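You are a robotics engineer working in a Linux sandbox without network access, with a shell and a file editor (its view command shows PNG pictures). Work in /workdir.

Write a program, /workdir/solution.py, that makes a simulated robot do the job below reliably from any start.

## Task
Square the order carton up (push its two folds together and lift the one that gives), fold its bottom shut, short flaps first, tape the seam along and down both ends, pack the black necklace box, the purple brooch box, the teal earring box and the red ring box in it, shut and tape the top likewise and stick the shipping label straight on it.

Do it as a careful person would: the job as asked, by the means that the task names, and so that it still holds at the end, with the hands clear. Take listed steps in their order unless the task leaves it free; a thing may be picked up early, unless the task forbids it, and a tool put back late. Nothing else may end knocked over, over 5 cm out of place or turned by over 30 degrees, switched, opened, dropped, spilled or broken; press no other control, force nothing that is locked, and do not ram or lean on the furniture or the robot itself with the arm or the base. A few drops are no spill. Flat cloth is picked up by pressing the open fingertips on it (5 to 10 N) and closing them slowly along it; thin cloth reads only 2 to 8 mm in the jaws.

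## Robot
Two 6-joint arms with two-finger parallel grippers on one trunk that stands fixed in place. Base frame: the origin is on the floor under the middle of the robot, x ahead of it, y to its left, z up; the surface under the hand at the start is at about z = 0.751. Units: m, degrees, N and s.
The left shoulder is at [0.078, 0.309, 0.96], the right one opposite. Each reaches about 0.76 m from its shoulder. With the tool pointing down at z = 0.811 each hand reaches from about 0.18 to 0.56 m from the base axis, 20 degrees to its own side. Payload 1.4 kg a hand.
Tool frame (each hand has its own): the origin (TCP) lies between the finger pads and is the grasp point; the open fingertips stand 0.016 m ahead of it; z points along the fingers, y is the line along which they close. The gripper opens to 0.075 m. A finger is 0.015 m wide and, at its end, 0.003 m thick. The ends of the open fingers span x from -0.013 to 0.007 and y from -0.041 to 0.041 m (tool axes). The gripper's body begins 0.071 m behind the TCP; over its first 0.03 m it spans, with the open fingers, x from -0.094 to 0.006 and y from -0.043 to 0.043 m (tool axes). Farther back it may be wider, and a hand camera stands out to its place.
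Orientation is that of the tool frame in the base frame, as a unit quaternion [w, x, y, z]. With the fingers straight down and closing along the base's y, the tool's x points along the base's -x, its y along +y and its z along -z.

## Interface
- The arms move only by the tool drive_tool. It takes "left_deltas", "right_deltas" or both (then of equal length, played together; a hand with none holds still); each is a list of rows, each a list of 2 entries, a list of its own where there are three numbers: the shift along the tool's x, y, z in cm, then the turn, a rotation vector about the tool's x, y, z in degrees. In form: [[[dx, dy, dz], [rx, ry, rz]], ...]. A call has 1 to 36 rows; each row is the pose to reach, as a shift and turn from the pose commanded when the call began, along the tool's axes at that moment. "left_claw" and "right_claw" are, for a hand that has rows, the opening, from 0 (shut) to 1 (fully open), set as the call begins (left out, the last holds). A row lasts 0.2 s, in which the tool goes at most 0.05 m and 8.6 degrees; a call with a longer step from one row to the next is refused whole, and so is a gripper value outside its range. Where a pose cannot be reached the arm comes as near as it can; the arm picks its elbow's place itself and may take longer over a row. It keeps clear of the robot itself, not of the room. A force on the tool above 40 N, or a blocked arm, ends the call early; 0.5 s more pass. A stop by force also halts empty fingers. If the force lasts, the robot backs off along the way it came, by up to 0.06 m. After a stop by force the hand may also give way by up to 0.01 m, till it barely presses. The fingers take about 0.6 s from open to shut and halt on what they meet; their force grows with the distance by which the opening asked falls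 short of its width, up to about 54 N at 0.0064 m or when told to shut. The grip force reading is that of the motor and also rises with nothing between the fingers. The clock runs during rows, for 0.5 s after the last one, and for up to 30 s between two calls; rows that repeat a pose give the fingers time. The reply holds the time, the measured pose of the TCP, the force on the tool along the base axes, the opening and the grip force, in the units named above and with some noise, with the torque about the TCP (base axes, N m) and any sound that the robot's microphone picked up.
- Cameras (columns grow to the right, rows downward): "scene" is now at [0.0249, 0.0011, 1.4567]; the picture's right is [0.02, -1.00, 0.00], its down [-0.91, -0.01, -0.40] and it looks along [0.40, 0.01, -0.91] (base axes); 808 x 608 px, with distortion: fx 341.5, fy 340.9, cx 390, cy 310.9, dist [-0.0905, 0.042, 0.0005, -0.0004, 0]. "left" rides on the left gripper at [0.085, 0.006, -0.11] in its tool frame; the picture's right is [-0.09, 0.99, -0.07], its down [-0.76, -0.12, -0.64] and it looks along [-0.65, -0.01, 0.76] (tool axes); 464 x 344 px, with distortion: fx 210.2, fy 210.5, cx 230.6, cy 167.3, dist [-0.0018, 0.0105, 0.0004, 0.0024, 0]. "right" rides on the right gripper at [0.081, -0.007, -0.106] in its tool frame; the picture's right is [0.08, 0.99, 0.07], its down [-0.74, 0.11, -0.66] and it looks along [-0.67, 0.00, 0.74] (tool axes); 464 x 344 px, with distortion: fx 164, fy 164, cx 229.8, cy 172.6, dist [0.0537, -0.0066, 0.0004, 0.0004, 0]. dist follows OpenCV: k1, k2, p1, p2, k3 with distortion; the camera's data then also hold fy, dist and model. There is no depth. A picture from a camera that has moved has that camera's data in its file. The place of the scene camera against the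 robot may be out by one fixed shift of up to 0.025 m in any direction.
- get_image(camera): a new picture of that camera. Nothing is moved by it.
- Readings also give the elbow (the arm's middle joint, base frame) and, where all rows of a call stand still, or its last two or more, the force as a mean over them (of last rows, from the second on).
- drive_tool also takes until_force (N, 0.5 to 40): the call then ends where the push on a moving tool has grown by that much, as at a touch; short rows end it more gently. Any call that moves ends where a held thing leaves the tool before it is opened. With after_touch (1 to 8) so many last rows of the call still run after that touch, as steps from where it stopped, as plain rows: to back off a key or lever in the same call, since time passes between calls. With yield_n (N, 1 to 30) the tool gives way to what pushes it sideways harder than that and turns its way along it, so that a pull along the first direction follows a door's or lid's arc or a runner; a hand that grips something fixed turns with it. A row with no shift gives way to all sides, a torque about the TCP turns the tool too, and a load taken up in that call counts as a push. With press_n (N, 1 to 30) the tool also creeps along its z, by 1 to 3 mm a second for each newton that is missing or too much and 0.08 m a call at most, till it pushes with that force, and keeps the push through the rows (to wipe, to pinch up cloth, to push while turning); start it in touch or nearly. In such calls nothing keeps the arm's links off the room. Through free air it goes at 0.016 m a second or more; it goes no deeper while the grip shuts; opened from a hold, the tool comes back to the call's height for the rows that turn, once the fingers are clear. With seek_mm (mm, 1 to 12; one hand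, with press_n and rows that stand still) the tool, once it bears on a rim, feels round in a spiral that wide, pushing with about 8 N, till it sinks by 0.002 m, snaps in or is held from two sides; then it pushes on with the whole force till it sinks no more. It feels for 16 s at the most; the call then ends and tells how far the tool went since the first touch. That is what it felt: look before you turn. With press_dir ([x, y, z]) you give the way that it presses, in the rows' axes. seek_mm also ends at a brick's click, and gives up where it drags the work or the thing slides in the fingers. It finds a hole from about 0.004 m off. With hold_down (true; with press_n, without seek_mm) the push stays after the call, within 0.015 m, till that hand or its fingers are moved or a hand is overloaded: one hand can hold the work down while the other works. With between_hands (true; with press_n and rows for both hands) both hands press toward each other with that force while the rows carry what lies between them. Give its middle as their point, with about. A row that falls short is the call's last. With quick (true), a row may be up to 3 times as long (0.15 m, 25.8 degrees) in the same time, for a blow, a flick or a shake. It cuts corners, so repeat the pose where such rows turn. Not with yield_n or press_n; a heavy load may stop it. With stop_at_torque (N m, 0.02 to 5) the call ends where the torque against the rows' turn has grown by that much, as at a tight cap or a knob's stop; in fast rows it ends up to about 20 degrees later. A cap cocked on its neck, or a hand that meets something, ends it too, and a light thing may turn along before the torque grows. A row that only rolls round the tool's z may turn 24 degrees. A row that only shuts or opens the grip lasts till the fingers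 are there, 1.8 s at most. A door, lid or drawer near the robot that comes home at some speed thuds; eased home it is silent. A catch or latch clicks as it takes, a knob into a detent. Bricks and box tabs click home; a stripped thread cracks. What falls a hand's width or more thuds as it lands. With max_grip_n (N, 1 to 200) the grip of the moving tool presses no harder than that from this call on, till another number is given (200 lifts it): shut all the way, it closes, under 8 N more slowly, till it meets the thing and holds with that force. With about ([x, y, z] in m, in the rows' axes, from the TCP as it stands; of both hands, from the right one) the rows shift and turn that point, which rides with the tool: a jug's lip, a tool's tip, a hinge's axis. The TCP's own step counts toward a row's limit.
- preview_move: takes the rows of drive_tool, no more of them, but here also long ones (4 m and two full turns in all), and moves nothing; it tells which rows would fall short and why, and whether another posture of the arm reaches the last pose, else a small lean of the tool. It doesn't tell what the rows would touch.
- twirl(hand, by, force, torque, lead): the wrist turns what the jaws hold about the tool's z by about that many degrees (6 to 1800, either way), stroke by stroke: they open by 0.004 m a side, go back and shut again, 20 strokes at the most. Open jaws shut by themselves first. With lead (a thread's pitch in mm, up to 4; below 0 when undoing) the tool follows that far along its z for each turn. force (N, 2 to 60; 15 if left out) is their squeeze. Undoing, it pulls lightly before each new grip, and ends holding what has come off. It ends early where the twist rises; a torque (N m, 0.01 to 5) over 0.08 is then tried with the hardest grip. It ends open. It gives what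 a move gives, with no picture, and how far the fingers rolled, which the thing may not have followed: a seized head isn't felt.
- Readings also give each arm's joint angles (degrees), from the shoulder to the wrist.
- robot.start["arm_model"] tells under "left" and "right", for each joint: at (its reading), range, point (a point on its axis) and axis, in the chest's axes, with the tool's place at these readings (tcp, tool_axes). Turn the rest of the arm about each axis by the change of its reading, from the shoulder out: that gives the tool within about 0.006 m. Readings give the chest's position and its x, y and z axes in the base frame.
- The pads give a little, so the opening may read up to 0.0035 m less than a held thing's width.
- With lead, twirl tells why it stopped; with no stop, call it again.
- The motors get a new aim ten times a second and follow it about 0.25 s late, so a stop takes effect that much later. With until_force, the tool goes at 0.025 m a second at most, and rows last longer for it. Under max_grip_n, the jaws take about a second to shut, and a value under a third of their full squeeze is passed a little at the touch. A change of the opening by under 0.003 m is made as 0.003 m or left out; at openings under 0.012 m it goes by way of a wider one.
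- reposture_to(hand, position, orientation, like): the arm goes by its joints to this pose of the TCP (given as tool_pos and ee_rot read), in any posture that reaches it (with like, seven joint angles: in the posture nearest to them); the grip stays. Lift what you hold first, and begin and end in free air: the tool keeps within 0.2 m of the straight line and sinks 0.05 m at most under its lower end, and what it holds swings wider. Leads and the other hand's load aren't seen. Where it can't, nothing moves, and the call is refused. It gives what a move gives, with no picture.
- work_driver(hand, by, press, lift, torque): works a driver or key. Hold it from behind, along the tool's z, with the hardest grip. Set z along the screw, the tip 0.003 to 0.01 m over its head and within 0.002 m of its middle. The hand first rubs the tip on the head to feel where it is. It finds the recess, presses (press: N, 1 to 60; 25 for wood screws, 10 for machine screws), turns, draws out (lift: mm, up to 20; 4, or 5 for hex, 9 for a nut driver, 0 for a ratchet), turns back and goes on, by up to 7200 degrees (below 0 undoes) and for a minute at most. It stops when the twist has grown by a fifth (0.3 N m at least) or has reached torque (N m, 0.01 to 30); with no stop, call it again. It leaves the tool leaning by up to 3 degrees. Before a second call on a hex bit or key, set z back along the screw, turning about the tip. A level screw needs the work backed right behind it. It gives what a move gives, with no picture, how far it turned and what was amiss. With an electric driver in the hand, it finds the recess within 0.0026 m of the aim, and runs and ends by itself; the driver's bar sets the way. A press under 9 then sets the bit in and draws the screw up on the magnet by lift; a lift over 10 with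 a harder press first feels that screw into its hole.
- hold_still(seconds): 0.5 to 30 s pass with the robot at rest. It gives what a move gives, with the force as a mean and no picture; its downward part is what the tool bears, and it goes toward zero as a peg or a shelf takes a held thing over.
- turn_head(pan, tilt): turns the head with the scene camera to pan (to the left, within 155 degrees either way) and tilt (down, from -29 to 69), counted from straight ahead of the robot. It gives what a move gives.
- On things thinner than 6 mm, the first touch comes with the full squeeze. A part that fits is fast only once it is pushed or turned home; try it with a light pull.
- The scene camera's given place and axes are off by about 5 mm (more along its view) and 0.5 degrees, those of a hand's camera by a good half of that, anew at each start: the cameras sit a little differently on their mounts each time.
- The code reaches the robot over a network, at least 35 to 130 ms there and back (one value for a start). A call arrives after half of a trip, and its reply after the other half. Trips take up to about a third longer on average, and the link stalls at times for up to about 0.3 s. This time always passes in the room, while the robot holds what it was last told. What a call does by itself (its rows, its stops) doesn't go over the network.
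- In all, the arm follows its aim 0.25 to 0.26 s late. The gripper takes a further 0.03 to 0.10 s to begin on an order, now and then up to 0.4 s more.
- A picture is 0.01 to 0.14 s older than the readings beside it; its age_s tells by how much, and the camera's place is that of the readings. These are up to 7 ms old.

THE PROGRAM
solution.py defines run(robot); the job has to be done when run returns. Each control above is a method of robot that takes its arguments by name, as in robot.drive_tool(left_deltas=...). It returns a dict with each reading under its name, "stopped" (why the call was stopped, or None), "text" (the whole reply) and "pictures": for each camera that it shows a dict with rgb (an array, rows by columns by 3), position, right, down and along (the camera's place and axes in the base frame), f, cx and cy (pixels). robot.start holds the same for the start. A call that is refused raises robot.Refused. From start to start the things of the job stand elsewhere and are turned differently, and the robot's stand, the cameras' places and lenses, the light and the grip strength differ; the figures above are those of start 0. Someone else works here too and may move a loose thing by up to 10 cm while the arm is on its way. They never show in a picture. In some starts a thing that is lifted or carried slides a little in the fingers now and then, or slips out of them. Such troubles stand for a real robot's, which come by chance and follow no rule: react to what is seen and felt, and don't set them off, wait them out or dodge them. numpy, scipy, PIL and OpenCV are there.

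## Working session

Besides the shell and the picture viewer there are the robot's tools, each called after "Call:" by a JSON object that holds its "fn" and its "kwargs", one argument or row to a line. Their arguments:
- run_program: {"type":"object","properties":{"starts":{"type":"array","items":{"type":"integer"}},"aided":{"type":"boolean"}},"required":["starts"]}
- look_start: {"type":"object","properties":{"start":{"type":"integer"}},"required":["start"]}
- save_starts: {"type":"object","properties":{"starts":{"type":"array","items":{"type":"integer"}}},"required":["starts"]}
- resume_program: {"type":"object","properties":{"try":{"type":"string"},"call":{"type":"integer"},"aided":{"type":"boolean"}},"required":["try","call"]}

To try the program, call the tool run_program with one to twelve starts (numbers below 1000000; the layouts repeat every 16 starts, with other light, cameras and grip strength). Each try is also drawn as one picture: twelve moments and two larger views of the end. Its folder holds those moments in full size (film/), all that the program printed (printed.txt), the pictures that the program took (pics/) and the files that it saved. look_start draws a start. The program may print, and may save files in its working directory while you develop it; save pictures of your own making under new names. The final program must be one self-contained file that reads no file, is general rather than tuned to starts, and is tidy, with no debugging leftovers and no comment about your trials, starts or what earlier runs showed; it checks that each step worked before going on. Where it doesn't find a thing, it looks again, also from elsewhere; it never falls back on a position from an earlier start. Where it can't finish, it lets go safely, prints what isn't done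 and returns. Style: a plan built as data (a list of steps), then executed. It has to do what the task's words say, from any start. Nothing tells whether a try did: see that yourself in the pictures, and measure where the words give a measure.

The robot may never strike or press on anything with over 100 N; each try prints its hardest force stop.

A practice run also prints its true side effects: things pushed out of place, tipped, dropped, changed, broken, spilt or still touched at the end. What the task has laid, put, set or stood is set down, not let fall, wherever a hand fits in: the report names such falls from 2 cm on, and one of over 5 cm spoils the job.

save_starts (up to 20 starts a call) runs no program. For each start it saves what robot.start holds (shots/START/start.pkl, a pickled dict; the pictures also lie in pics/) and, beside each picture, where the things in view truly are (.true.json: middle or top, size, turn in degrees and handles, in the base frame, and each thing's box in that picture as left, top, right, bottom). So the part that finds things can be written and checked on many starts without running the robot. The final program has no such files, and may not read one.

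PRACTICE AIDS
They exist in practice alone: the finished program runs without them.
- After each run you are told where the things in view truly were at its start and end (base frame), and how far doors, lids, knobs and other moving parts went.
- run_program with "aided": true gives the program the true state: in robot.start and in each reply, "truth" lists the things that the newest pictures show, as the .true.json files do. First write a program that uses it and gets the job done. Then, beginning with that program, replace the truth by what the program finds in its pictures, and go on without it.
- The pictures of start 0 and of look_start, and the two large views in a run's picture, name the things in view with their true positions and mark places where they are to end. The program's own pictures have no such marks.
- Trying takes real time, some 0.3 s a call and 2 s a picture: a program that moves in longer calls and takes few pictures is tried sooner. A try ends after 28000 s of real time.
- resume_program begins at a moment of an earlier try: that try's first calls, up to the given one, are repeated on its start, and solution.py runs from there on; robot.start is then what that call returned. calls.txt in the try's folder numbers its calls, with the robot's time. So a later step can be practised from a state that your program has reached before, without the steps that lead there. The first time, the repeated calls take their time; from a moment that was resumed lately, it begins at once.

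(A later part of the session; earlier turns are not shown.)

```bash
cd /workdir && cat dev/kin.py dev/rig.py
```

```text
import math

import cv2
import numpy as np
from scipy.sparse import csr_matrix
from scipy.spatial.distance import cdist
from scipy.spatial.transform import Rotation as Rot

X, Y, Z = np.eye(3)
HANDS = ("left", "right")
FULL_GAP = 0.075
TIP = np.array([0.0, 0.0, 0.015])


def cross(a, b):
    return np.array([a[1] * b[2] - a[2] * b[1], a[2] * b[0] - a[0] * b[2], a[0] * b[1] - a[1] * b[0]])


def unit(v):
    v = np.asarray(v, float)
    return v / np.linalg.norm(v)


def turn(axis, deg):
    """Rotation matrix about an axis."""
    x, y, z = unit(axis)
    k = np.array([[0, -z, y], [z, 0, -x], [-y, x, 0]])
    a = math.radians(deg)
    return np.eye(3) + math.sin(a) * k + (1 - math.cos(a)) * k @ k


def frame(z, x=None, y=None):
    """Tool axes (as columns) from the fingers' direction and one more axis."""
    z = unit(z)
    if x is None:
        x = cross(y, z)
    x = unit(np.asarray(x, float) - np.dot(x, z) * z)
    return np.column_stack([x, cross(z, x), z])


def from_quat(q):
    return Rot.from_quat([q[1], q[2], q[3], q[0]]).as_matrix()


def to_quat(R):
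    x, y, z, w = Rot.from_matrix(R).as_quat()
    return [float(w), float(x), float(y), float(z)]


def rotvec(R):
    return np.degrees(Rot.from_matrix(R).as_rotvec())


def from_rotvec(v):
    return Rot.from_rotvec(np.radians(v)).as_matrix()


class Kinematics:
    """Closed-form model of one arm. Joints: yaw, shoulder, elbow, pitch, swing, roll."""

    UPPER, FORE, BEND = 0.264, math.hypot(0.245, 0.06), math.degrees(math.atan2(0.06, 0.245))
    OUT, WRIST, TOOL = 0.02, 0.074, np.array([0.044, 0.0, 0.1663])
    R0 = np.array([[0.0, 0, 1], [0, 1, 0], [-1, 0, 0]])
    LOW = np.array([-148.0, -88, 2, -88, -88, -118])
    HIGH = np.array([148.0, 118, 175, 88, 88, 118])
    MASS = np.array([0.0, 1.2, 0.85, 0.45, 0.35, 0.55])

    def __init__(self, hand):
        self.side = 1 if hand == "left" else -1
        self.base = np.array([0.06, 0.3 * self.side, 0.96])

    def from_reading(self, j):
        s = self.side
        return np.array([-s * j[0], j[1], j[3], j[4], s * (j[5] - 90), -s * j[6]])

    def links(self, q):
        """Shoulder, elbow, pitch joint, wrist centre, TCP and the tool's axes."""
        A = turn(Z, q[0])
        shoulder = self.base + A[:, 0] * self.OUT
        elbow = shoulder + A @ turn(Y, q[1])[:, 2] * self.UPPER
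        pitch = elbow + A @ turn(Y, q[1] + q[2] - self.BEND)[:, 2] * self.FORE
        B = A @ turn(Y, q[1] + q[2] - 90 + q[3])
        wrist = pitch + B[:, 0] * self.WRIST
        R = B @ turn(Z, q[4]) @ turn(X, q[5]) @ self.R0
        return shoulder, elbow, pitch, wrist, wrist + R @ self.TOOL, R

    def pose(self, q):
        return self.links(q)[4:]

    def joints(self, p, R):
        """Joint angles for a pose. Where the arm is too short, the elbow's is under BEND."""
        w = p - R @ self.TOOL - self.base
        yaw = math.atan2(w[1], w[0])
        c, s = math.cos(yaw), math.sin(yaw)
        M = np.array([[c, s, 0], [-s, c, 0], [0, 0, 1]]) @ R @ self.R0.T
        swing = math.asin(max(-1, min(1, M[1, 0])))
        phi = math.atan2(-M[2, 0], M[0, 0])
        roll = math.atan2(-M[1, 2], M[1, 1])
        r = math.hypot(w[0], w[1]) - self.OUT - self.WRIST * math.cos(phi)
        h = w[2] + self.WRIST * math.sin(phi)
        k = (r * r + h * h - self.UPPER ** 2 - self.FORE ** 2) / (2 * self.UPPER * self.FORE)
        e = math.acos(max(k, -1)) if k < 1 else 2 * (1 - k)
        shoulder = math.atan2(r, h) - math.atan2(self.FORE * math.sin(e), self.UPPER + self.FORE * k)
        q = np.degrees([yaw, shoulder, e, phi, swing, roll])
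        q[2] += self.BEND
        q[3] = (q[3] - q[1] - q[2] + 270) % 360 - 180
        return q

    def margin(self, p, R, zero=0.0):
        """Degrees that the tightest joint has to spare; below zero the pose is out of reach."""
        q = self.joints(p, R)
        return float(min((q - zero - self.LOW).min(), (self.HIGH - q + zero).min(), (q[2] - self.BEND) / 2 - 4))

    def axes(self, q):
        """A point on each joint's axis, and its direction."""
        shoulder, elbow, pitch, wrist, _, R = self.links(q)
        across = turn(Z, q[0])[:, 1]
        return (np.array([self.base, shoulder, elbow, pitch, wrist, wrist]),
                np.array([Z, across, across, across, cross(wrist - pitch, across) / self.WRIST, R[:, 2]]))

    def jacobian(self, q, point):
        """Motion (m, rad) of a point on the tool per radian of each joint."""
        origins, axes = self.axes(q)
        return np.vstack([np.cross(axes, point - origins).T, axes.T])

    def weight(self, q):
        """Rough torque of the arm's own weight about each joint."""
        origins, axes = self.axes(q)
        middles = np.vstack([origins[:1], (origins[1:4] + origins[2:5]) / 2, origins[5] + np.outer([0.03, 0.08], axes[5])])
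        carried = np.cumsum(self.MASS[::-1])[::-1, None]
        moment = np.cumsum((self.MASS[:, None] * middles)[::-1], 0)[::-1] - carried * origins
        return 9.81 * (axes[:, 1] * moment[:, 0] - axes[:, 0] * moment[:, 1])


class Trouble(Exception):
    """A step cannot go on."""


def blend(a, b, s):
    return a[0] + s * (b[0] - a[0]), from_rotvec(s * rotvec(b[1] @ a[1].T)) @ a[1]


def apart(a, b):
    return np.linalg.norm(a[0] - b[0]), math.degrees(math.acos(min(1, (np.sum(a[1] * b[1]) - 1) / 2)))


class Arm:
    """One arm: its readings, what they mean in the room, and what to command to get somewhere.

    The joints have zero errors, sag and play (so the tool is not where it is read), and they
    stick (so the reading trails the command). Both are taken out here.
    """

    USUAL = np.array([0.0, 10, 95, 75, 0, 0])
    SAG = np.array([0.0, 0.045, 0.04, 0.5, 0.45, 0.0])
    PLAY = np.array([0.14, 0.03, 0.03, 0.03, 0.05, 0.05])
    STICK = np.array([0.24, 0.2, 0.21, 0.33, 0.36, 0.42])
    STICK_PER_NM = np.array([0.0, 0.066, 0.07, 0.1, 0.5, 0.0])
    GIVE = np.degrees(1 / np.array([80.0, 80, 80, 10, 10, 10]))

    def __init__(self, hand, start):
        self.hand = hand
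        self.kin = Kinematics(hand)
        self.zero, self.shift = np.zeros(6), np.zeros(3)
        self.stick = np.ones(6)
        self.way = np.zeros(6)
        self.push, self.at = np.zeros(3), TIP
        self.read(start)
        model = start.get("arm_model")
        self.want = self.kin.from_reading(model[hand]["at"]) if model else self.q
        self.sent = self.kin.pose(self.want)
        self.claw = self.gap / FULL_GAP

    def read(self, reply):
        h = self.hand
        self.q = self.kin.from_reading(reply[h + "_joint angles"])
        self.force = np.array(reply.get(h + "_mean force", reply[h + "_wrist_force"]), float)
        self.gap = reply[h + "_finger_gap"]

    def set_errors(self, zero, shift):
        """The joints' zero errors, and by how much the tool is misplaced in the usual posture."""
        self.zero = zero
        self.shift = shift + self.kin.pose(self.USUAL)[0] - self.kin.pose(self.USUAL + zero)[0]

    def true_pose(self, q, way):
        p, R = self.kin.pose(q + self.zero + self.SAG * self.kin.weight(q) - self.PLAY * way)
        return p + self.shift, R

    @property
    def pose(self):
        """Where the tool is."""
        return self.true_pose(self.bent, self.way)

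    @property
    def bent(self):
        return self.q - self.SAG * self.strain(self.q, self.push)

    def strain(self, q, push):
        """Joint torques with which the point `at` of the tool exerts a force."""
        p, R = self.kin.pose(q)
        return self.kin.jacobian(q, p + R @ self.at)[:3].T @ push

    @property
    def aim(self):
        """Where the tool was told to be."""
        return self.true_pose(self.want, 0)

    def joints(self, pose):
        """The reading at which the tool truly has this pose."""
        q = self.kin.joints(pose[0] - self.shift, pose[1])
        if q[2] < self.kin.BEND:
            raise Trouble(f"the {self.hand} arm is too short for a move")
        return q - self.zero - self.SAG * self.kin.weight(q)

    def margin(self, pose):
        return self.kin.margin(pose[0] - self.shift, pose[1], self.zero)

    def lag(self, q):
        return self.stick * (self.STICK + self.STICK_PER_NM * np.abs(self.kin.weight(q)))

    def commands(self, path, push=None):
        """Poses to command so that the readings follow a path of joint angles while the push changes."""
        poses = []
        for q, self.push in zip(path, np.linspace(self.push, self.push if push is None else push, len(path) + 1)[1:]):
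            self.way = np.clip(self.way + (q - self.want) / 0.08, -1, 1)
            self.want = q
            lead = q + self.way * (self.lag(q) + self.PLAY) + (self.GIVE + self.SAG) * self.strain(q, self.push)
            within = np.clip(lead, self.kin.LOW + 0.3, self.kin.HIGH - 0.3)
            if np.abs(within - lead).max() > 4:
                raise Trouble(f"a joint of the {self.hand} arm would pass its end")
            poses.append(self.kin.pose(within))
        return poses


class Rig:
    """Moves of both arms, given as true poses in the base frame."""

    def __init__(self, robot):
        self.robot = robot
        self.arm = {h: Arm(h, robot.start) for h in HANDS}
        self.mount = {c: np.zeros(6) for c in ("scene",) + HANDS}
        self.reply = robot.start

    def take(self, reply):
        self.reply = reply
        for arm in self.arm.values():
            arm.read(reply)
        return reply

    def send(self, poses, claws, **options):
        """One call of drive_tool. Returns why it was stopped, or None."""
        for h, path in poses.items():
            p0, R0 = self.arm[h].sent
            options[h + "_deltas"] = [[(100 * R0.T @ (p - p0)).tolist(), rotvec(R0.T @ R).tolist()] for p, R in path]
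            if h in claws:
                options[h + "_claw"] = self.arm[h].claw = float(np.clip(claws[h], 0, 1))
            if any(d > 0.049 or a > 8.5 for d, a in map(apart, [(p0, R0)] + path, path)):
                options["quick"] = True
        reply = self.take(self.robot.drive_tool(**options))
        for h, path in poses.items():
            self.arm[h].sent = path[-1]
        after_call(self, options, reply)
        stopped = reply["stopped"] or ("out of reach" in reply["text"] and "out of reach") or None
        if stopped:
            for h in poses:
                self.regain(h)
        return stopped

    def regain(self, hand):
        """After a stop the commanded pose is unknown: command the present one afresh."""
        arm = self.arm[hand]
        arm.want, arm.way, arm.push = arm.q, np.zeros(6), np.zeros(3)
        arm.sent = arm.kin.pose(arm.q)
        try:
            self.take(self.robot.reposture_to(hand=hand, position=arm.sent[0].tolist(), orientation=to_quat(arm.sent[1]),
                                              like=list(self.reply[hand + "_joint angles"])))
            after_call(self, {hand + "_deltas": 0}, self.reply)
        except self.robot.Refused as e:
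            log("regain refused", e)

    def play(self, paths, claws=None, push=None, **options):
        """Follow lists of joint angles, one per row."""
        n = max(len(path) for path in paths.values())
        before = {h: (self.arm[h].want, self.arm[h].way, self.arm[h].push) for h in paths}
        try:
            poses = {h: self.arm[h].commands(list(path) + [path[-1]] * (n - len(path)), (push or {}).get(h)) for h, path in paths.items()}
        except Trouble:
            for h, state in before.items():
                self.arm[h].want, self.arm[h].way, self.arm[h].push = state
            raise
        for i in range(0, n, 36):
            stopped = self.send({h: path[i:i + 36] for h, path in poses.items()}, {} if i else claws or {}, **options)
            if stopped:
                return stopped
        return None

    def line(self, goals, step=0.025, claws=None, rest=0, spin=7.5, **options):
        """Straight moves through lists of poses; the hands pass their k-th poses together."""
        goals = {h: g if isinstance(g, list) else [g] for h, g in goals.items()}
        paths = {h: [] for h in goals}
        at = {h: self.arm[h].aim for h in goals}
        for k in range(max(len(g) for g in goals.values())):
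            to = {h: g[min(k, len(g) - 1)] for h, g in goals.items()}
            spans = [apart(at[h], to[h]) for h in goals]
            n = max(1, *(math.ceil(max(d / step, a / spin) - 0.05) for d, a in spans))
            for h in goals:
                paths[h] += [self.arm[h].joints(blend(at[h], to[h], (i + 1) / n)) for i in range(n)]
            at = to
        return self.play({h: path + path[-1:] * rest for h, path in paths.items()}, claws, **options)

    def swing(self, goals, claws=None, step=0.05, spin=16):
        """Moves through free air that are straight in the joints; goals are poses or joint angles."""
        goals = {h: g if isinstance(g, list) else [g] for h, g in goals.items()}
        paths = {h: [self.arm[h].want] for h in goals}
        for k in range(max(len(g) for g in goals.values())):
            to = {h: g[min(k, len(g) - 1)] for h, g in goals.items()}
            to = {h: self.arm[h].joints(g) if isinstance(g, tuple) else g for h, g in to.items()}
            n = 1
            for h in goals:
                poses = [self.arm[h].kin.pose(q) for q in np.linspace(paths[h][-1], to[h], 7)]
                n = max(n, *(math.ceil(6 * max(d / step, a / spin)) for d, a in map(apart, poses, poses[1:])))
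            for h in goals:
                paths[h] += list(np.linspace(paths[h][-1], to[h], n + 1)[1:])
        return self.play({h: path[1:] for h, path in paths.items()}, claws)

    def settle(self, *hands, within=0.0012, tries=2):
        """In free air, take out what sticking joints have left of the last move."""
        for _ in range(tries):
            poses = {}
            for h in hands:
                arm = self.arm[h]
                miss = arm.want + arm.PLAY * arm.way - arm.q
                if np.linalg.norm(arm.kin.pose(arm.q + miss)[0] - arm.kin.pose(arm.q)[0]) > within:
                    lag, lead = arm.lag(arm.q), arm.kin.joints(*arm.sent) - arm.q
                    moving = np.abs(miss) > 0.08
                    way = np.sign(miss)
                    lead = np.where(moving, miss + np.where(lead * way > 0.6 * lag, lead, 0.85 * way * lag), lead)
                    poses[h] = [arm.kin.pose(np.clip(arm.q + np.clip(lead, -2.5, 2.5), arm.kin.LOW + 0.3, arm.kin.HIGH - 0.3))]
            if not poses or self.send(poses, {}):
                return

    def grip(self, claws, rows=1, **options):
        return self.send({h: [self.arm[h].sent] * rows for h in claws}, claws, **options)

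    def look(self, camera):
        """A picture, with the camera's place put right."""
        reply = self.robot.get_image(camera=camera)
        view = View(reply["pictures"][camera])
        view.camera = camera
        if camera in HANDS:
            view.reading = self.arm[camera].bent, self.arm[camera].way
        self.correct(view)
        after_look(self, view, reply)
        return view

    def correct(self, view):
        p, R = view.given
        slip = self.mount[view.camera]
        p, R = p + R @ slip[:3], R @ from_rotvec(slip[3:])
        if view.camera in HANDS:
            arm, (q, way) = self.arm[view.camera], view.reading
            (p0, R0), (p1, R1) = arm.kin.pose(q), arm.true_pose(q, way)
            p, R = p1 + R1 @ R0.T @ (p - p0), R1 @ R0.T @ R
            view.tool = p1, R1
        view.p, view.R = p, R
```

```bash
cd /workdir && cat dev/room.py dev/dbg.py dev/exp14.py
```

```text
# ---------------------------------------------------------------- shapes and clearances


def block(centre, axes, size):
    """A box as one row of numbers: middle, axes, half sizes."""
    return np.r_[centre, np.ravel(axes), np.asarray(size) / 2]


def distances(points, blocks):
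    """Distance of each point from the nearest block; below zero inside one."""
    axes = blocks[:, 3:12].reshape(-1, 3, 3)
    over = np.abs(points @ axes - np.einsum("ni,nij->nj", blocks[:, :3], axes)[:, None]) - blocks[:, None, 12:]
    outside = np.maximum(over, 0)
    return (np.sqrt(np.einsum("nmi,nmi->nm", outside, outside)) + np.minimum(over.max(2), 0)).min(0)


def skin(sections, spacing=0.011):
    """Points on a body given by its sections (z, x from, x to, y from, y to)."""
    points = []
    for a, b in zip(sections, sections[1:]):
        for z, x0, x1, y0, y1 in np.linspace(a, b, math.ceil(np.abs(np.subtract(a, b)).max() / spacing) + 1):
            xs, ys = (np.linspace(lo, hi, math.ceil((hi - lo) / spacing) + 1) for lo, hi in ((x0, x1), (y0, y1)))
            points += [(x, y, z) for x in xs for y in ys if x in (x0, x1) or y in (y0, y1)]
    return np.unique(np.round(points, 5), axis=0)


FINGER = skin([(0.015, -0.008, 0.007, 0, 0.003), (0, -0.02, 0.007, 0, 0.006), (-0.02, -0.04, 0.007, 0, 0.012),
               (-0.038, -0.06, 0.007, 0, 0.021), (-0.052, -0.095, 0.007, 0, 0.03)])
PALM = skin([(-0.057, -0.095, 0.007, -0.045, 0.045), (-0.085, -0.095, 0.007, -0.045, 0.045)], 0.016)
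KNOBS = np.array([(-0.044, 0, z, 0.031) for z in (-0.1, -0.125, -0.15, -0.175)]
                 + [(x, 0, -0.122, 0.012) for x in (0, 0.02, 0.04, 0.06)] + [(0.095, 0, -0.123, 0.021)])


def hand_balls(pose, gap):
    """The gripper and its camera as balls (x, y, z, radius)."""
    finger = FINGER + [0, gap / 2, 0]
    points = np.vstack([finger, finger * [1, -1, 1], PALM])
    balls = np.vstack([np.c_[points, np.zeros(len(points))], KNOBS])
    balls[:, :3] = balls[:, :3] @ pose[1].T + pose[0]
    return balls


def link_balls(kin, q):
    """Upper arm, forearm and wrist as balls."""
    shoulder, elbow, pitch, wrist, _, _ = kin.links(q)
    across = turn(Z, q[0])[:, 1]
    corner = elbow + 0.06 * turn(across, kin.BEND - 90) @ unit(pitch - elbow)
    motor = wrist + 0.055 * cross(wrist - pitch, across) / kin.WRIST
    return np.vstack([np.linspace(np.r_[a, ra], np.r_[b, rb], n) for a, ra, b, rb, n in (
        ((shoulder + elbow) / 2, 0.04, elbow, 0.05, 4), (corner, 0.045, pitch, 0.04, 8), (pitch, 0.042, motor, 0.042, 3),
        (wrist, 0.036, motor, 0.042, 2))])


def filled(blocks, spacing=0.025):
    """Points all over some blocks."""
    points = []
    for b in blocks:
        grid = np.meshgrid(*(np.linspace(-h, h, math.ceil(2 * h / spacing) + 1) if h > 0.002 else [0] for h in b[12:]))
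        points.append(b[:3] + np.reshape(grid, (3, -1)).T @ b[3:12].reshape(3, 3).T)
    return np.vstack(points)


def tune(cost, usual, spread, rounds=7, batch=30):
    """The values near the usual ones for which a cost is least, and that cost."""
    usual, spread = np.array(usual, float), np.array(spread, float)
    dice = np.random.default_rng(0)
    tried = [(cost(usual), np.zeros(len(usual)))]
    width = np.full(len(usual), 1.2)
    for k in range(rounds if tried[0][0] > 0.02 else 0):
        for _ in range(batch if k else 2 * batch):
            x = tried[dice.integers(min(len(tried), 4)) if k else 0][1] + width * dice.standard_normal(len(usual))
            if k == 0 or 0.1 * x @ x < tried[3][0]:
                tried.append((cost(usual + x * spread) + 0.1 * x @ x, x))
        tried.sort(key=lambda t: t[0])
        width = 0.4 * width + 0.4 * np.std([x for _, x in tried[:6]], 0)
    total, x = tried[0]
    return usual + x * spread, total - 0.1 * x @ x


class Room:
    """What stands around, and moves that keep clear of it."""

    def __init__(self, rig, level):
        self.rig, self.level = rig, level
        self.things = {"table": [block([0.9, 0, level - 0.1], np.eye(3), [1.6, 3, 0.2])],
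                       "robot": [block([0.035, 0, 0.85], np.eye(3), [0.23, 0.85, 0.086]),
                                 block([-0.04, 0, 1.2], np.eye(3), [0.08, 0.08, 0.62]),
                                 block([0.02, 0, 1.46], np.eye(3), [0.14, 0.16, 0.12])]}
        self.load = {h: np.zeros((0, 3)) for h in HANDS}

    def blocks(self, skip=()):
        return np.vstack([b for name, b in self.things.items() if name not in skip])

    def carry(self, hand, name):
        """From now on a thing rides with a hand."""
        p, R = self.rig.arm[hand].pose
        self.load[hand] = (filled(self.things.pop(name)) - p) @ R

    def drop(self, hand):
        self.load[hand] = np.zeros((0, 3))

    def balls(self, hand, q, gap=None):
        arm = self.rig.arm[hand]
        p, R = pose = arm.true_pose(q, 0)
        load = self.load[hand] @ R.T + p
        return np.vstack([link_balls(arm.kin, q + arm.zero) + np.r_[arm.shift, 0], np.c_[load, np.zeros(len(load))],
                          hand_balls(pose, arm.gap if gap is None else gap)])

    @staticmethod
    def between(a, b):
        """Clearance between two arms."""
        a, b = (s[(s[:, 3] > 0) | (np.arange(len(s)) % 3 == 0)] for s in (a, b))
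        return (cdist(a[:, :3], b[:, :3]) - a[:, 3:] - b[:, 3]).min() - 0.012

    def other(self, hand):
        hand = HANDS[1 - HANDS.index(hand)]
        return self.balls(hand, self.rig.arm[hand].want)

    def squeeze(self, poses, gap, blocks, want=0.02, snug=None):
        """How awkward some hands' poses are: 0 with room and reach to spare, about 4 with none.

        The whole arm should keep `want` from the blocks; `snug` ones may be near the fingertips.
        """
        cost, shapes = 0.0, []
        for hand, pose in poses.items():
            arm = self.rig.arm[hand]
            spare = arm.margin(pose)
            cost += 4 * max(0, 1 - spare / 12) ** 2
            if spare <= 0:
                cost += 8
                continue
            balls = self.balls(hand, arm.joints(pose), gap[hand] if isinstance(gap, dict) else gap)
            shapes.append(balls)
            cost += 4 * max(0, 1 - (distances(balls[:, :3], blocks) - balls[:, 3]).min() / want) ** 2
            if snug is not None:
                behind = np.clip(np.abs((balls[:, :3] - pose[0]) @ pose[1][:, 2] - TIP[2]) / 4 - 0.007, -0.005, 0.012)
                cost += 4 * max(0, (behind + balls[:, 3] - distances(balls[:, :3], snug)).max() / 0.012) ** 2
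        if len(shapes) == 2:
            cost += 4 * max(0, 1 - self.between(*shapes) / 0.025) ** 2
        return cost

    def route(self, hand, goal, gap):
        """Joint angles to pass on a clear way to the goal."""
        arm, blocks, other = self.rig.arm[hand], self.blocks(), self.other(hand)

        def clearance(q):
            balls = self.balls(hand, q, gap)
            return min((distances(balls[:, :3], blocks) - balls[:, 3]).min(), self.between(balls, other))

        def length(a, b):
            return np.linalg.norm((a - b) * [0.008, 0.008, 0.007, 0.0045, 0.0035, 0.0025])

        ends = [(q, clearance(q) - 0.003) for q in (arm.want, goal)]

        def clear(a, b):
            n = 2 + int(length(a, b) / 0.025)
            for s in sorted(np.arange(1, n + 1), key=lambda i: -(i & -i) - n * (i == n)):
                q = a + (b - a) * s / n
                if clearance(q) < min(0.03, *(c + 0.1 * length(q, e) for e, c in ends)):
                    return False
            return True

        if clear(arm.want, goal):
            return [goal]
        dice = np.random.default_rng(0)
        trees = [[arm.want]], [[goal]]
        found = []
        for k in range(1500):
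            q = arm.want + dice.random() * (goal - arm.want) + [0, -8, -4, 0, 0, 0]
            q = np.clip(q + dice.standard_normal(6) * min(12 + k / 8, 35), arm.kin.LOW + 5, arm.kin.HIGH - 5)
            links = []
            for tree in trees:
                near = min(tree, key=lambda chain: length(chain[-1], q) + 0.05 * len(chain))
                for stop in (q, near[-1] + (q - near[-1]) * min(0.5, 0.08 / length(q, near[-1]))):
                    if stop[2] > 20 and clear(near[-1], stop):
                        tree.append(near + [stop])
                        links += [tree[-1]] if stop is q else []
                        break
            if len(links) == 2:
                found.append(links[0] + links[1][-2::-1])
                if len(found) == 5:
                    break
        if not found:
            raise Trouble(f"the {hand} arm finds no clear way")
        return min(found, key=lambda chain: sum(map(length, chain, chain[1:])))[1:]

    def go(self, hand, goal, claw=None):
        """Through free air to a pose or to joint angles."""
        arm = self.rig.arm[hand]
        goal = arm.joints(goal) if isinstance(goal, tuple) else np.array(goal, float)
        gap = max(arm.gap, FULL_GAP * (claw or 0))
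        for _ in range(2):
            step = 0.035 if len(self.load[hand]) else 0.05
            if not self.rig.swing({hand: self.route(hand, goal, gap)}, {} if claw is None else {hand: claw}, step):
                return
        raise Trouble(f"the {hand} arm was stopped on its way")


# ---------------------------------------------------------------- the things of the job

LENGTH, WIDTH, DEPTH, FLAP, CARD = 0.21, 0.145, 0.095, 0.073, 0.003


class Carton:
    """The carton's place and shape.

    Its x runs along the long walls and its z toward the end being worked on (end 0).
    Sides 0 and 2 are the long ones. Flap angles count inward from straight on.
    """

    def __init__(self, p, R, skew=90.0, flaps=0.0):
        self.p, self.R, self.skew = np.array(p, float), R, skew
        self.flaps = np.zeros((2, 4)) + flaps

    def corners(self):
        """The middles of the four creases between the walls; 0 and 2 are the two folds."""
        u, d = self.R[:, 0] * LENGTH / 2, self.R @ turn(Z, self.skew)[:, 0] * WIDTH / 2
        return self.p + np.array([-u - d, u - d, u + d, d - u])

    def side(self, i):
        """The middle of a wall's inner face, the way it runs and the way out."""
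        corners = self.corners()
        a, b = corners[i % 4], corners[(i + 1) % 4]
        along = unit(b - a)
        return (a + b) / 2, along, cross(along, self.R[:, 2])

    def hinge(self, i, end=0):
        middle, _, out = self.side(i)
        return middle + out * CARD / 2 + self.R[:, 2] * (1 - 2 * end) * (DEPTH / 2 - 0.0035 * (i % 2))

    def flap(self, i, end=0, angle=None):
        """The way from a flap's hinge to its free edge, and the way its outer face looks."""
        a = math.radians(self.flaps[end, i] if angle is None else angle)
        up, out = self.R[:, 2] * (1 - 2 * end), self.side(i)[2]
        return up * math.cos(a) - out * math.sin(a), up * math.sin(a) + out * math.cos(a)

    def blocks(self):
        """Four walls, the four flaps of end 0, the four of end 1."""
        walls, flaps = [], [[], []]
        for i in range(4):
            middle, along, out = self.side(i)
            span = (LENGTH, WIDTH)[i % 2]
            walls.append(block(middle + out * CARD / 2, np.c_[along, self.R[:, 2], out], [span, DEPTH - 0.007 * (i % 2), CARD]))
            for end in (0, 1):
                run, face = self.flap(i, end)
                flaps[end].append(block(self.hinge(i, end) + run * FLAP / 2, np.c_[along, run, face], [span - 0.005, FLAP, CARD]))
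        return np.array(walls + flaps[0] + flaps[1])


class Gun:
    """The tape gun. Its origin is the middle of the roll; x runs from the handle to the nose, z to the hub."""

    ROLLER, TEETH, HANDLE = np.array([0.1025, -0.0585, 0]), np.array([0.093, -0.033, 0]), np.array([-0.125, -0.025, 0])

    def __init__(self, p, R):
        self.p, self.R = p, R

    def at(self, local):
        return self.p + self.R @ local

    def blocks(self):
        return np.array([block(self.at(self.HANDLE), self.R, [0.135, 0.024, 0.04]),
                         block(self.at([0.072, -0.035, 0]), self.R @ turn(Z, -38), [0.1, 0.034, 0.058])]
                        + [block(self.p, self.R @ turn(Z, a), [0.105, 0.052, 0.058]) for a in (0, 45, 90, 135)])

import os, pickle, time, json
np.set_printoptions(precision=3, suppress=True, linewidth=200)
_LOG = open('log.txt', 'w') if '/runs/' in os.getcwd() else None
_CALLS = []
TRUTH = {}
_N = [0, 0]
def log(*a):
    print(*a, file=_LOG, flush=True)
def note_truth(reply):
    for t in reply.get('truth') or []:
        TRUTH[t['name']] = t
_LAST = {}
def carton_state(reply):
    s = []
    for t in reply.get('truth') or []:
        n = t['name']
        if n in ('order carton back wall', 'order carton right wall') and any(o['name'] == 'order carton left wall' for o in reply['truth']): continue
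        if 'now' in t: w = '%s=%s' % (''.join(w[0] for w in n.split()[2:]) if 'back' not in n else 'k' + ''.join(w[0] for w in n.split()[3:]), ('%.1f' if 1 < abs(t['now']) < 4 else '%.0f') % t['now']); w = w.replace('=-0', '=0')
        elif n == 'order carton': w = 'C%s y%g t%g' % (t['centre'], t['yaw'], t['tilt'])
        elif n in ('red tape gun', 'shipping label'): w = '%s%s y%g t%g' % (n.split()[-1], t['centre'], t['yaw'], t['tilt'])
        else: continue
        if _LAST.get(n, w.split('=')[0] + '=0') != w: s.append(w.replace(', ', ','))
        _LAST[n] = w
    return ' '.join(sorted(s))
class Counted:
    def __init__(s, robot, n0=0): s._r = robot; s.start = robot.start; s.Refused = robot.Refused; _N[0] = n0
    def __getattr__(s, k):
        f = getattr(s._r, k)
        def g(**kw):
            _N[0] += 1
            return f(**kw)
        return g
def _i(v): return '[' + ' '.join('%d' % round(x) for x in v) + ']'
def after_call(rig, call, reply):
    if not _LOG: return
    note_truth(reply)
    _CALLS.append(dict(n=_N[0], call=call, reply={k: v for k, v in reply.items() if k != 'pictures'}, arms={h: dict(a.__dict__, kin=None) for h, a in rig.arm.items()}))
    with open('calls.pkl', 'ab') as f: pickle.dump(_CALLS[-1], f)
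    s = '#%d t=%.0f' % (_N[0], reply['clock'])
    for h, a in rig.arm.items():
        if h + '_deltas' in call:
            s += ' %s%s e%s f%s g%.1f' % (h[0], _i(1000 * a.pose[0]), _i(1000 * (a.pose[0] - a.aim[0])), _i(a.force), 1000 * a.gap)
    extra = [l for l in reply['text'].split('\n') if not l.startswith(('left_', 'right_', 'clock', 'chest', 'head pan', 'left joints', 'right joints'))]
    log(s, ' / '.join(extra), carton_state(reply))
def after_look(rig, view, reply):
    if not _LOG: return
    note_truth(reply)
    name = '%03d%s' % (_N[0], view.camera[0])
    cv2.imwrite(name + '.png', np.ascontiguousarray(view.rgb[..., ::-1]))
    pickle.dump(dict(view=dict(view.__dict__, rgb=None), truth=reply.get('truth'), arms={h: dict(a.__dict__, kin=None) for h, a in rig.arm.items()}), open(name + '.pkl', 'wb'))
    log('PIC', name, carton_state(reply))
def checkpoint(rig, name, **extra):
    if not _LOG: return
    pickle.dump(dict(n=_N[0], mount=rig.mount, arms={h: dict(a.__dict__, kin=None) for h, a in rig.arm.items()}, truth=TRUTH, extra=extra), open('ck%d.pk' % _N[0], 'wb'))
    log('CHECKPOINT', name, _N[0])
def restore(robot, run, n, base=(7, 40)):
    import glob
    f = glob.glob('/workdir/runs/%03d_*/ck%d.pk' % (run, n))
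    d = pickle.load(open((f or glob.glob('/workdir/runs/%03d_*/ck%d.pk' % base))[0], 'rb'))
    if not f:
        f = open(glob.glob('/workdir/runs/%03d_*/calls.pkl' % run)[0], 'rb')
        while True:
            c = pickle.load(f); d['truth'].update({t['name']: t for t in c['reply'].get('truth') or []})
            if c['n'] == n: d['arms'] = c['arms']; break
    r = Counted(robot, n)
    if 'left_joint angles' not in r.start: r.start = r.hold_still(seconds=0.5)
    rig = Rig(r); rig.mount = d['mount']; TRUTH.update(d['truth'])
    for h, a in rig.arm.items(): a.__dict__.update({k: v for k, v in d['arms'][h].items() if k != 'kin'})
    if hasattr(type(robot), 'DRY'): robot.adopt(rig, d['truth'])
    return rig, d['extra']
DOWN = frame(-Z, -X)
def lean(hand, p, pitch, roll=0):
    """tool leaning out in the arm's own plane"""
    d = np.array(p)[:2] - Kinematics(hand).base[:2]
    return turn(Z, math.degrees(math.atan2(d[1], d[0]))) @ turn(Y, -pitch) @ DOWN @ turn(Z, roll)
def wall(): return TRUTH['order carton left wall']['now']
OFF = np.array([-.0035, .0005, -.0025])
def folds(z0):
    T = TRUTH
    u = turn(Z, T['order carton']['yaw']) @ X; v = np.cross(Z, u)
    A = np.array(T['order carton']['centre']) + OFF - 0.105 * u; A[2] = z0
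    return A, u, v
def wait(g, s):
    r = g.take(g.robot.hold_still(seconds=s)); note_truth(r); log('wait', s, carton_state(r))
def bye(g):
    g.robot.turn_head(pan=150, tilt=-25)
def vp(arm, eye, target, low=0.8, off=22):
    best = None
    for r in range(0, 360, 10):
        d = np.array(target) - eye
        R = turn(d, r) @ frame(d, x=[0.3, 0.2, 1]) @ turn(Y, off); pose = np.array(eye) - R @ [0.083, 0, -0.108], R
        m = min(arm.margin(pose), 30) - abs(arm.joints(pose)[5]) * 0.05 if arm.margin(pose) > -80 else -99
        if pose[0][2] > low and (best is None or m > best[0]): best = m, pose
    if best[0] < 0: log('VP margin', best[0], eye)
    return best[1]
def piv(n): return np.array(TRUTH['order carton ' + n]['pivot']) + OFF
def axis(n): return unit(TRUTH['order carton ' + n]['axis'])
def true_carton(g, work='bottom'):
    """carton from the truth in the last reply"""
    T = {t['name'][13:]: t for t in g.reply.get('truth') or TRUTH.values() if 'pivot' in t}
    names = ['front', 'right', 'back', 'left']; th = 90
    for n in ('left wall', 'right wall', 'back wall'):
        if n in T: th = T[n]['now'] if n[0] != 'b' else 180 - T[n]['now']
    m = Carton([0, 0, 0], np.eye(3), th); a, b, P, Q = [], [], [], []
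    for i, s in enumerate(names):
        if s + ' wall' in T: a.append(Z); b.append(T[s + ' wall']['axis'])
        for e, en in enumerate(('bottom', 'top')):
            n = f'{s} {en} flap'
            m.flaps[e, i] = TRUTH.get('order carton ' + n, {'now': 0})['now']
            if n in T: a.append(m.side(i)[1] * (2 * e - 1)); b.append(T[n]['axis']); P.append(m.hinge(i, e)); Q.append(T[n]['pivot'])
    P, Q = np.array(P), np.array(Q)
    R = Rot.align_vectors(np.vstack([b, 10 * (Q - Q.mean(0))]), np.vstack([a, 10 * (P - P.mean(0))]))[0].as_matrix()
    p = Q.mean(0) - R @ P.mean(0) + OFF
    if work == 'bottom': return Carton(p, R, th, m.flaps)
    return Carton(p, R @ turn(X, 180), 180 - th, m.flaps[::-1][:, [2, 1, 0, 3]])
def true_gun():
    t = TRUTH['red tape gun']; R = turn(Z, t['yaw'])
    return Gun(np.array(t['centre']) + OFF + R @ [0.039, 0.008, 0], R)
def true_room(g, z0):
    room = Room(g, z0)
    for n, t in TRUTH.items():
        if n.endswith(' box') or 'label' in n: room.things[n] = [block(np.array(t['centre']) + OFF, turn(Z, t['yaw']), t['size'])]
    if 'red tape gun' in TRUTH: room.things['gun'] = true_gun().blocks()
    room.things['back'] = [block([TRUTH['label feeder']['centre'][0] + 0.31, 0, z0 + 0.2], np.eye(3), [0.4, 2, 0.4])]
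    return room

def stand_up(g, room, c, place, yaw):
    L = g.arm['left']; z0 = room.level
    def local(x):
        s, b, pitch = x[:3]
        p = c.R.T @ (c.hinge(2) - c.p) + [s, 0, FLAP - 0.012]
        R = frame(turn(Y, -b) @ -Z, x=-X)
        return p, R, R @ turn(X, -pitch * np.sign(R[1, 1]) * -1)
    def ends(x):
        p, R, Rp = local(x); end = Carton([x[3], x[4], z0 + DEPTH / 2 + FLAP], turn(Z, x[5]), c.skew)
        grasp = c.p + c.R @ p, c.R @ Rp
        return (grasp[0] - 0.045 * c.R @ R[:, 2], grasp[1]), grasp, (end.p + end.R @ p, end.R @ R), end
    blocks = room.blocks(['carton']); rest = room.blocks(['carton', 'table'])
    def cost(x):
        a, b, e, end = ends(x)
        return (sum(room.squeeze({'left': p}, 0.035, blocks) for p in (a, b, e, (e[0] + 0.04 * Z, e[1])))
                + 4 * max(0, 1 - distances(filled(end.blocks()[8:], 0.05), rest).min() / 0.04) ** 2)
    x, k = tune(cost, [-0.01, 35, 12, *place, yaw], [0.02, 8, 8, 0.03, 0.03, 15]); log('stand', x, k)
    a, b, e, end = ends(x); log('tool z', b[1][:, 2], L.joints(b), L.joints(e))
    room.go('left', a, 0.45)
    g.line({'left': b}, step=0.012); g.line({'left': (b[0] + 0.012 * Z, b[1])}, step=0.004, claws={'left': 0})
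    g.look('scene')
    g.line({'left': [(b[0] + 0.15 * Z, blend(b, e, 0.3)[1]), (e[0] + 0.04 * Z, e[1])]})
    g.line({'left': e}, step=0.01); g.grip({'left': 0.4})
    g.line({'left': (e[0] - 0.05 * e[1][:, 2], e[1])})
    return end

def set_walls(g, room, c, top):
    u = c.R[:, 0]; A, _, C, _ = c.corners(); ang0 = math.degrees(math.atan2(*(C - A)[1::-1]))
    def state(th, ang):
        k = math.degrees(math.atan2(WIDTH * math.sin(math.radians(th)), LENGTH + WIDTH * math.cos(math.radians(th))))
        return Carton(c.p, turn(Z, ang - k), th, c.flaps)
    GAP = 0.024
    def poses(x, th, back=0):
        m = state(th, ang0); out = {}
        for h, i, (yaw, down, z) in (('left', 0, x[:3]), ('right', 2, x[3:])):
            d = turn(Z, ang0 + 90 * i) @ X; t = turn(Z, yaw) @ d
            R = frame(t * math.cos(math.radians(down)) - Z * math.sin(math.radians(down)), x=-t - Z)
            depth = GAP / 2 / math.tan(math.radians(th / 2))
            out[h] = m.corners()[i] + z * Z + d * (0.002 - back) - R @ TIP, R
        return out, m
    blocks = room.blocks(['carton'])
    def cost(x):
        return sum(room.squeeze(p, GAP, blocks, snug=m.blocks()) for p, m in (poses(x, c.skew, 0.03), poses(x, c.skew), poses(x, 90), poses(x, top)))
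    x, k = tune(cost, [0, 20, 0, 0, 25, 0], [15, 15, 0.01] * 2); log('walls', x, k)
def run(robot):
    g, ex = restore(robot, 17, 55); z0 = ex['z0']
    room = true_room(g, z0); c = true_carton(g); room.things['carton'] = c.blocks()
    t = time.time()
    c = stand_up(g, room, c, [0.42, -0.2], -60); room.things['carton'] = c.blocks(); log(time.time() - t)
    g.look('scene'); checkpoint(g, 'standing', z0=z0)
    set_walls(g, room, c, 140); log(time.time() - t)
    bye(g)
```

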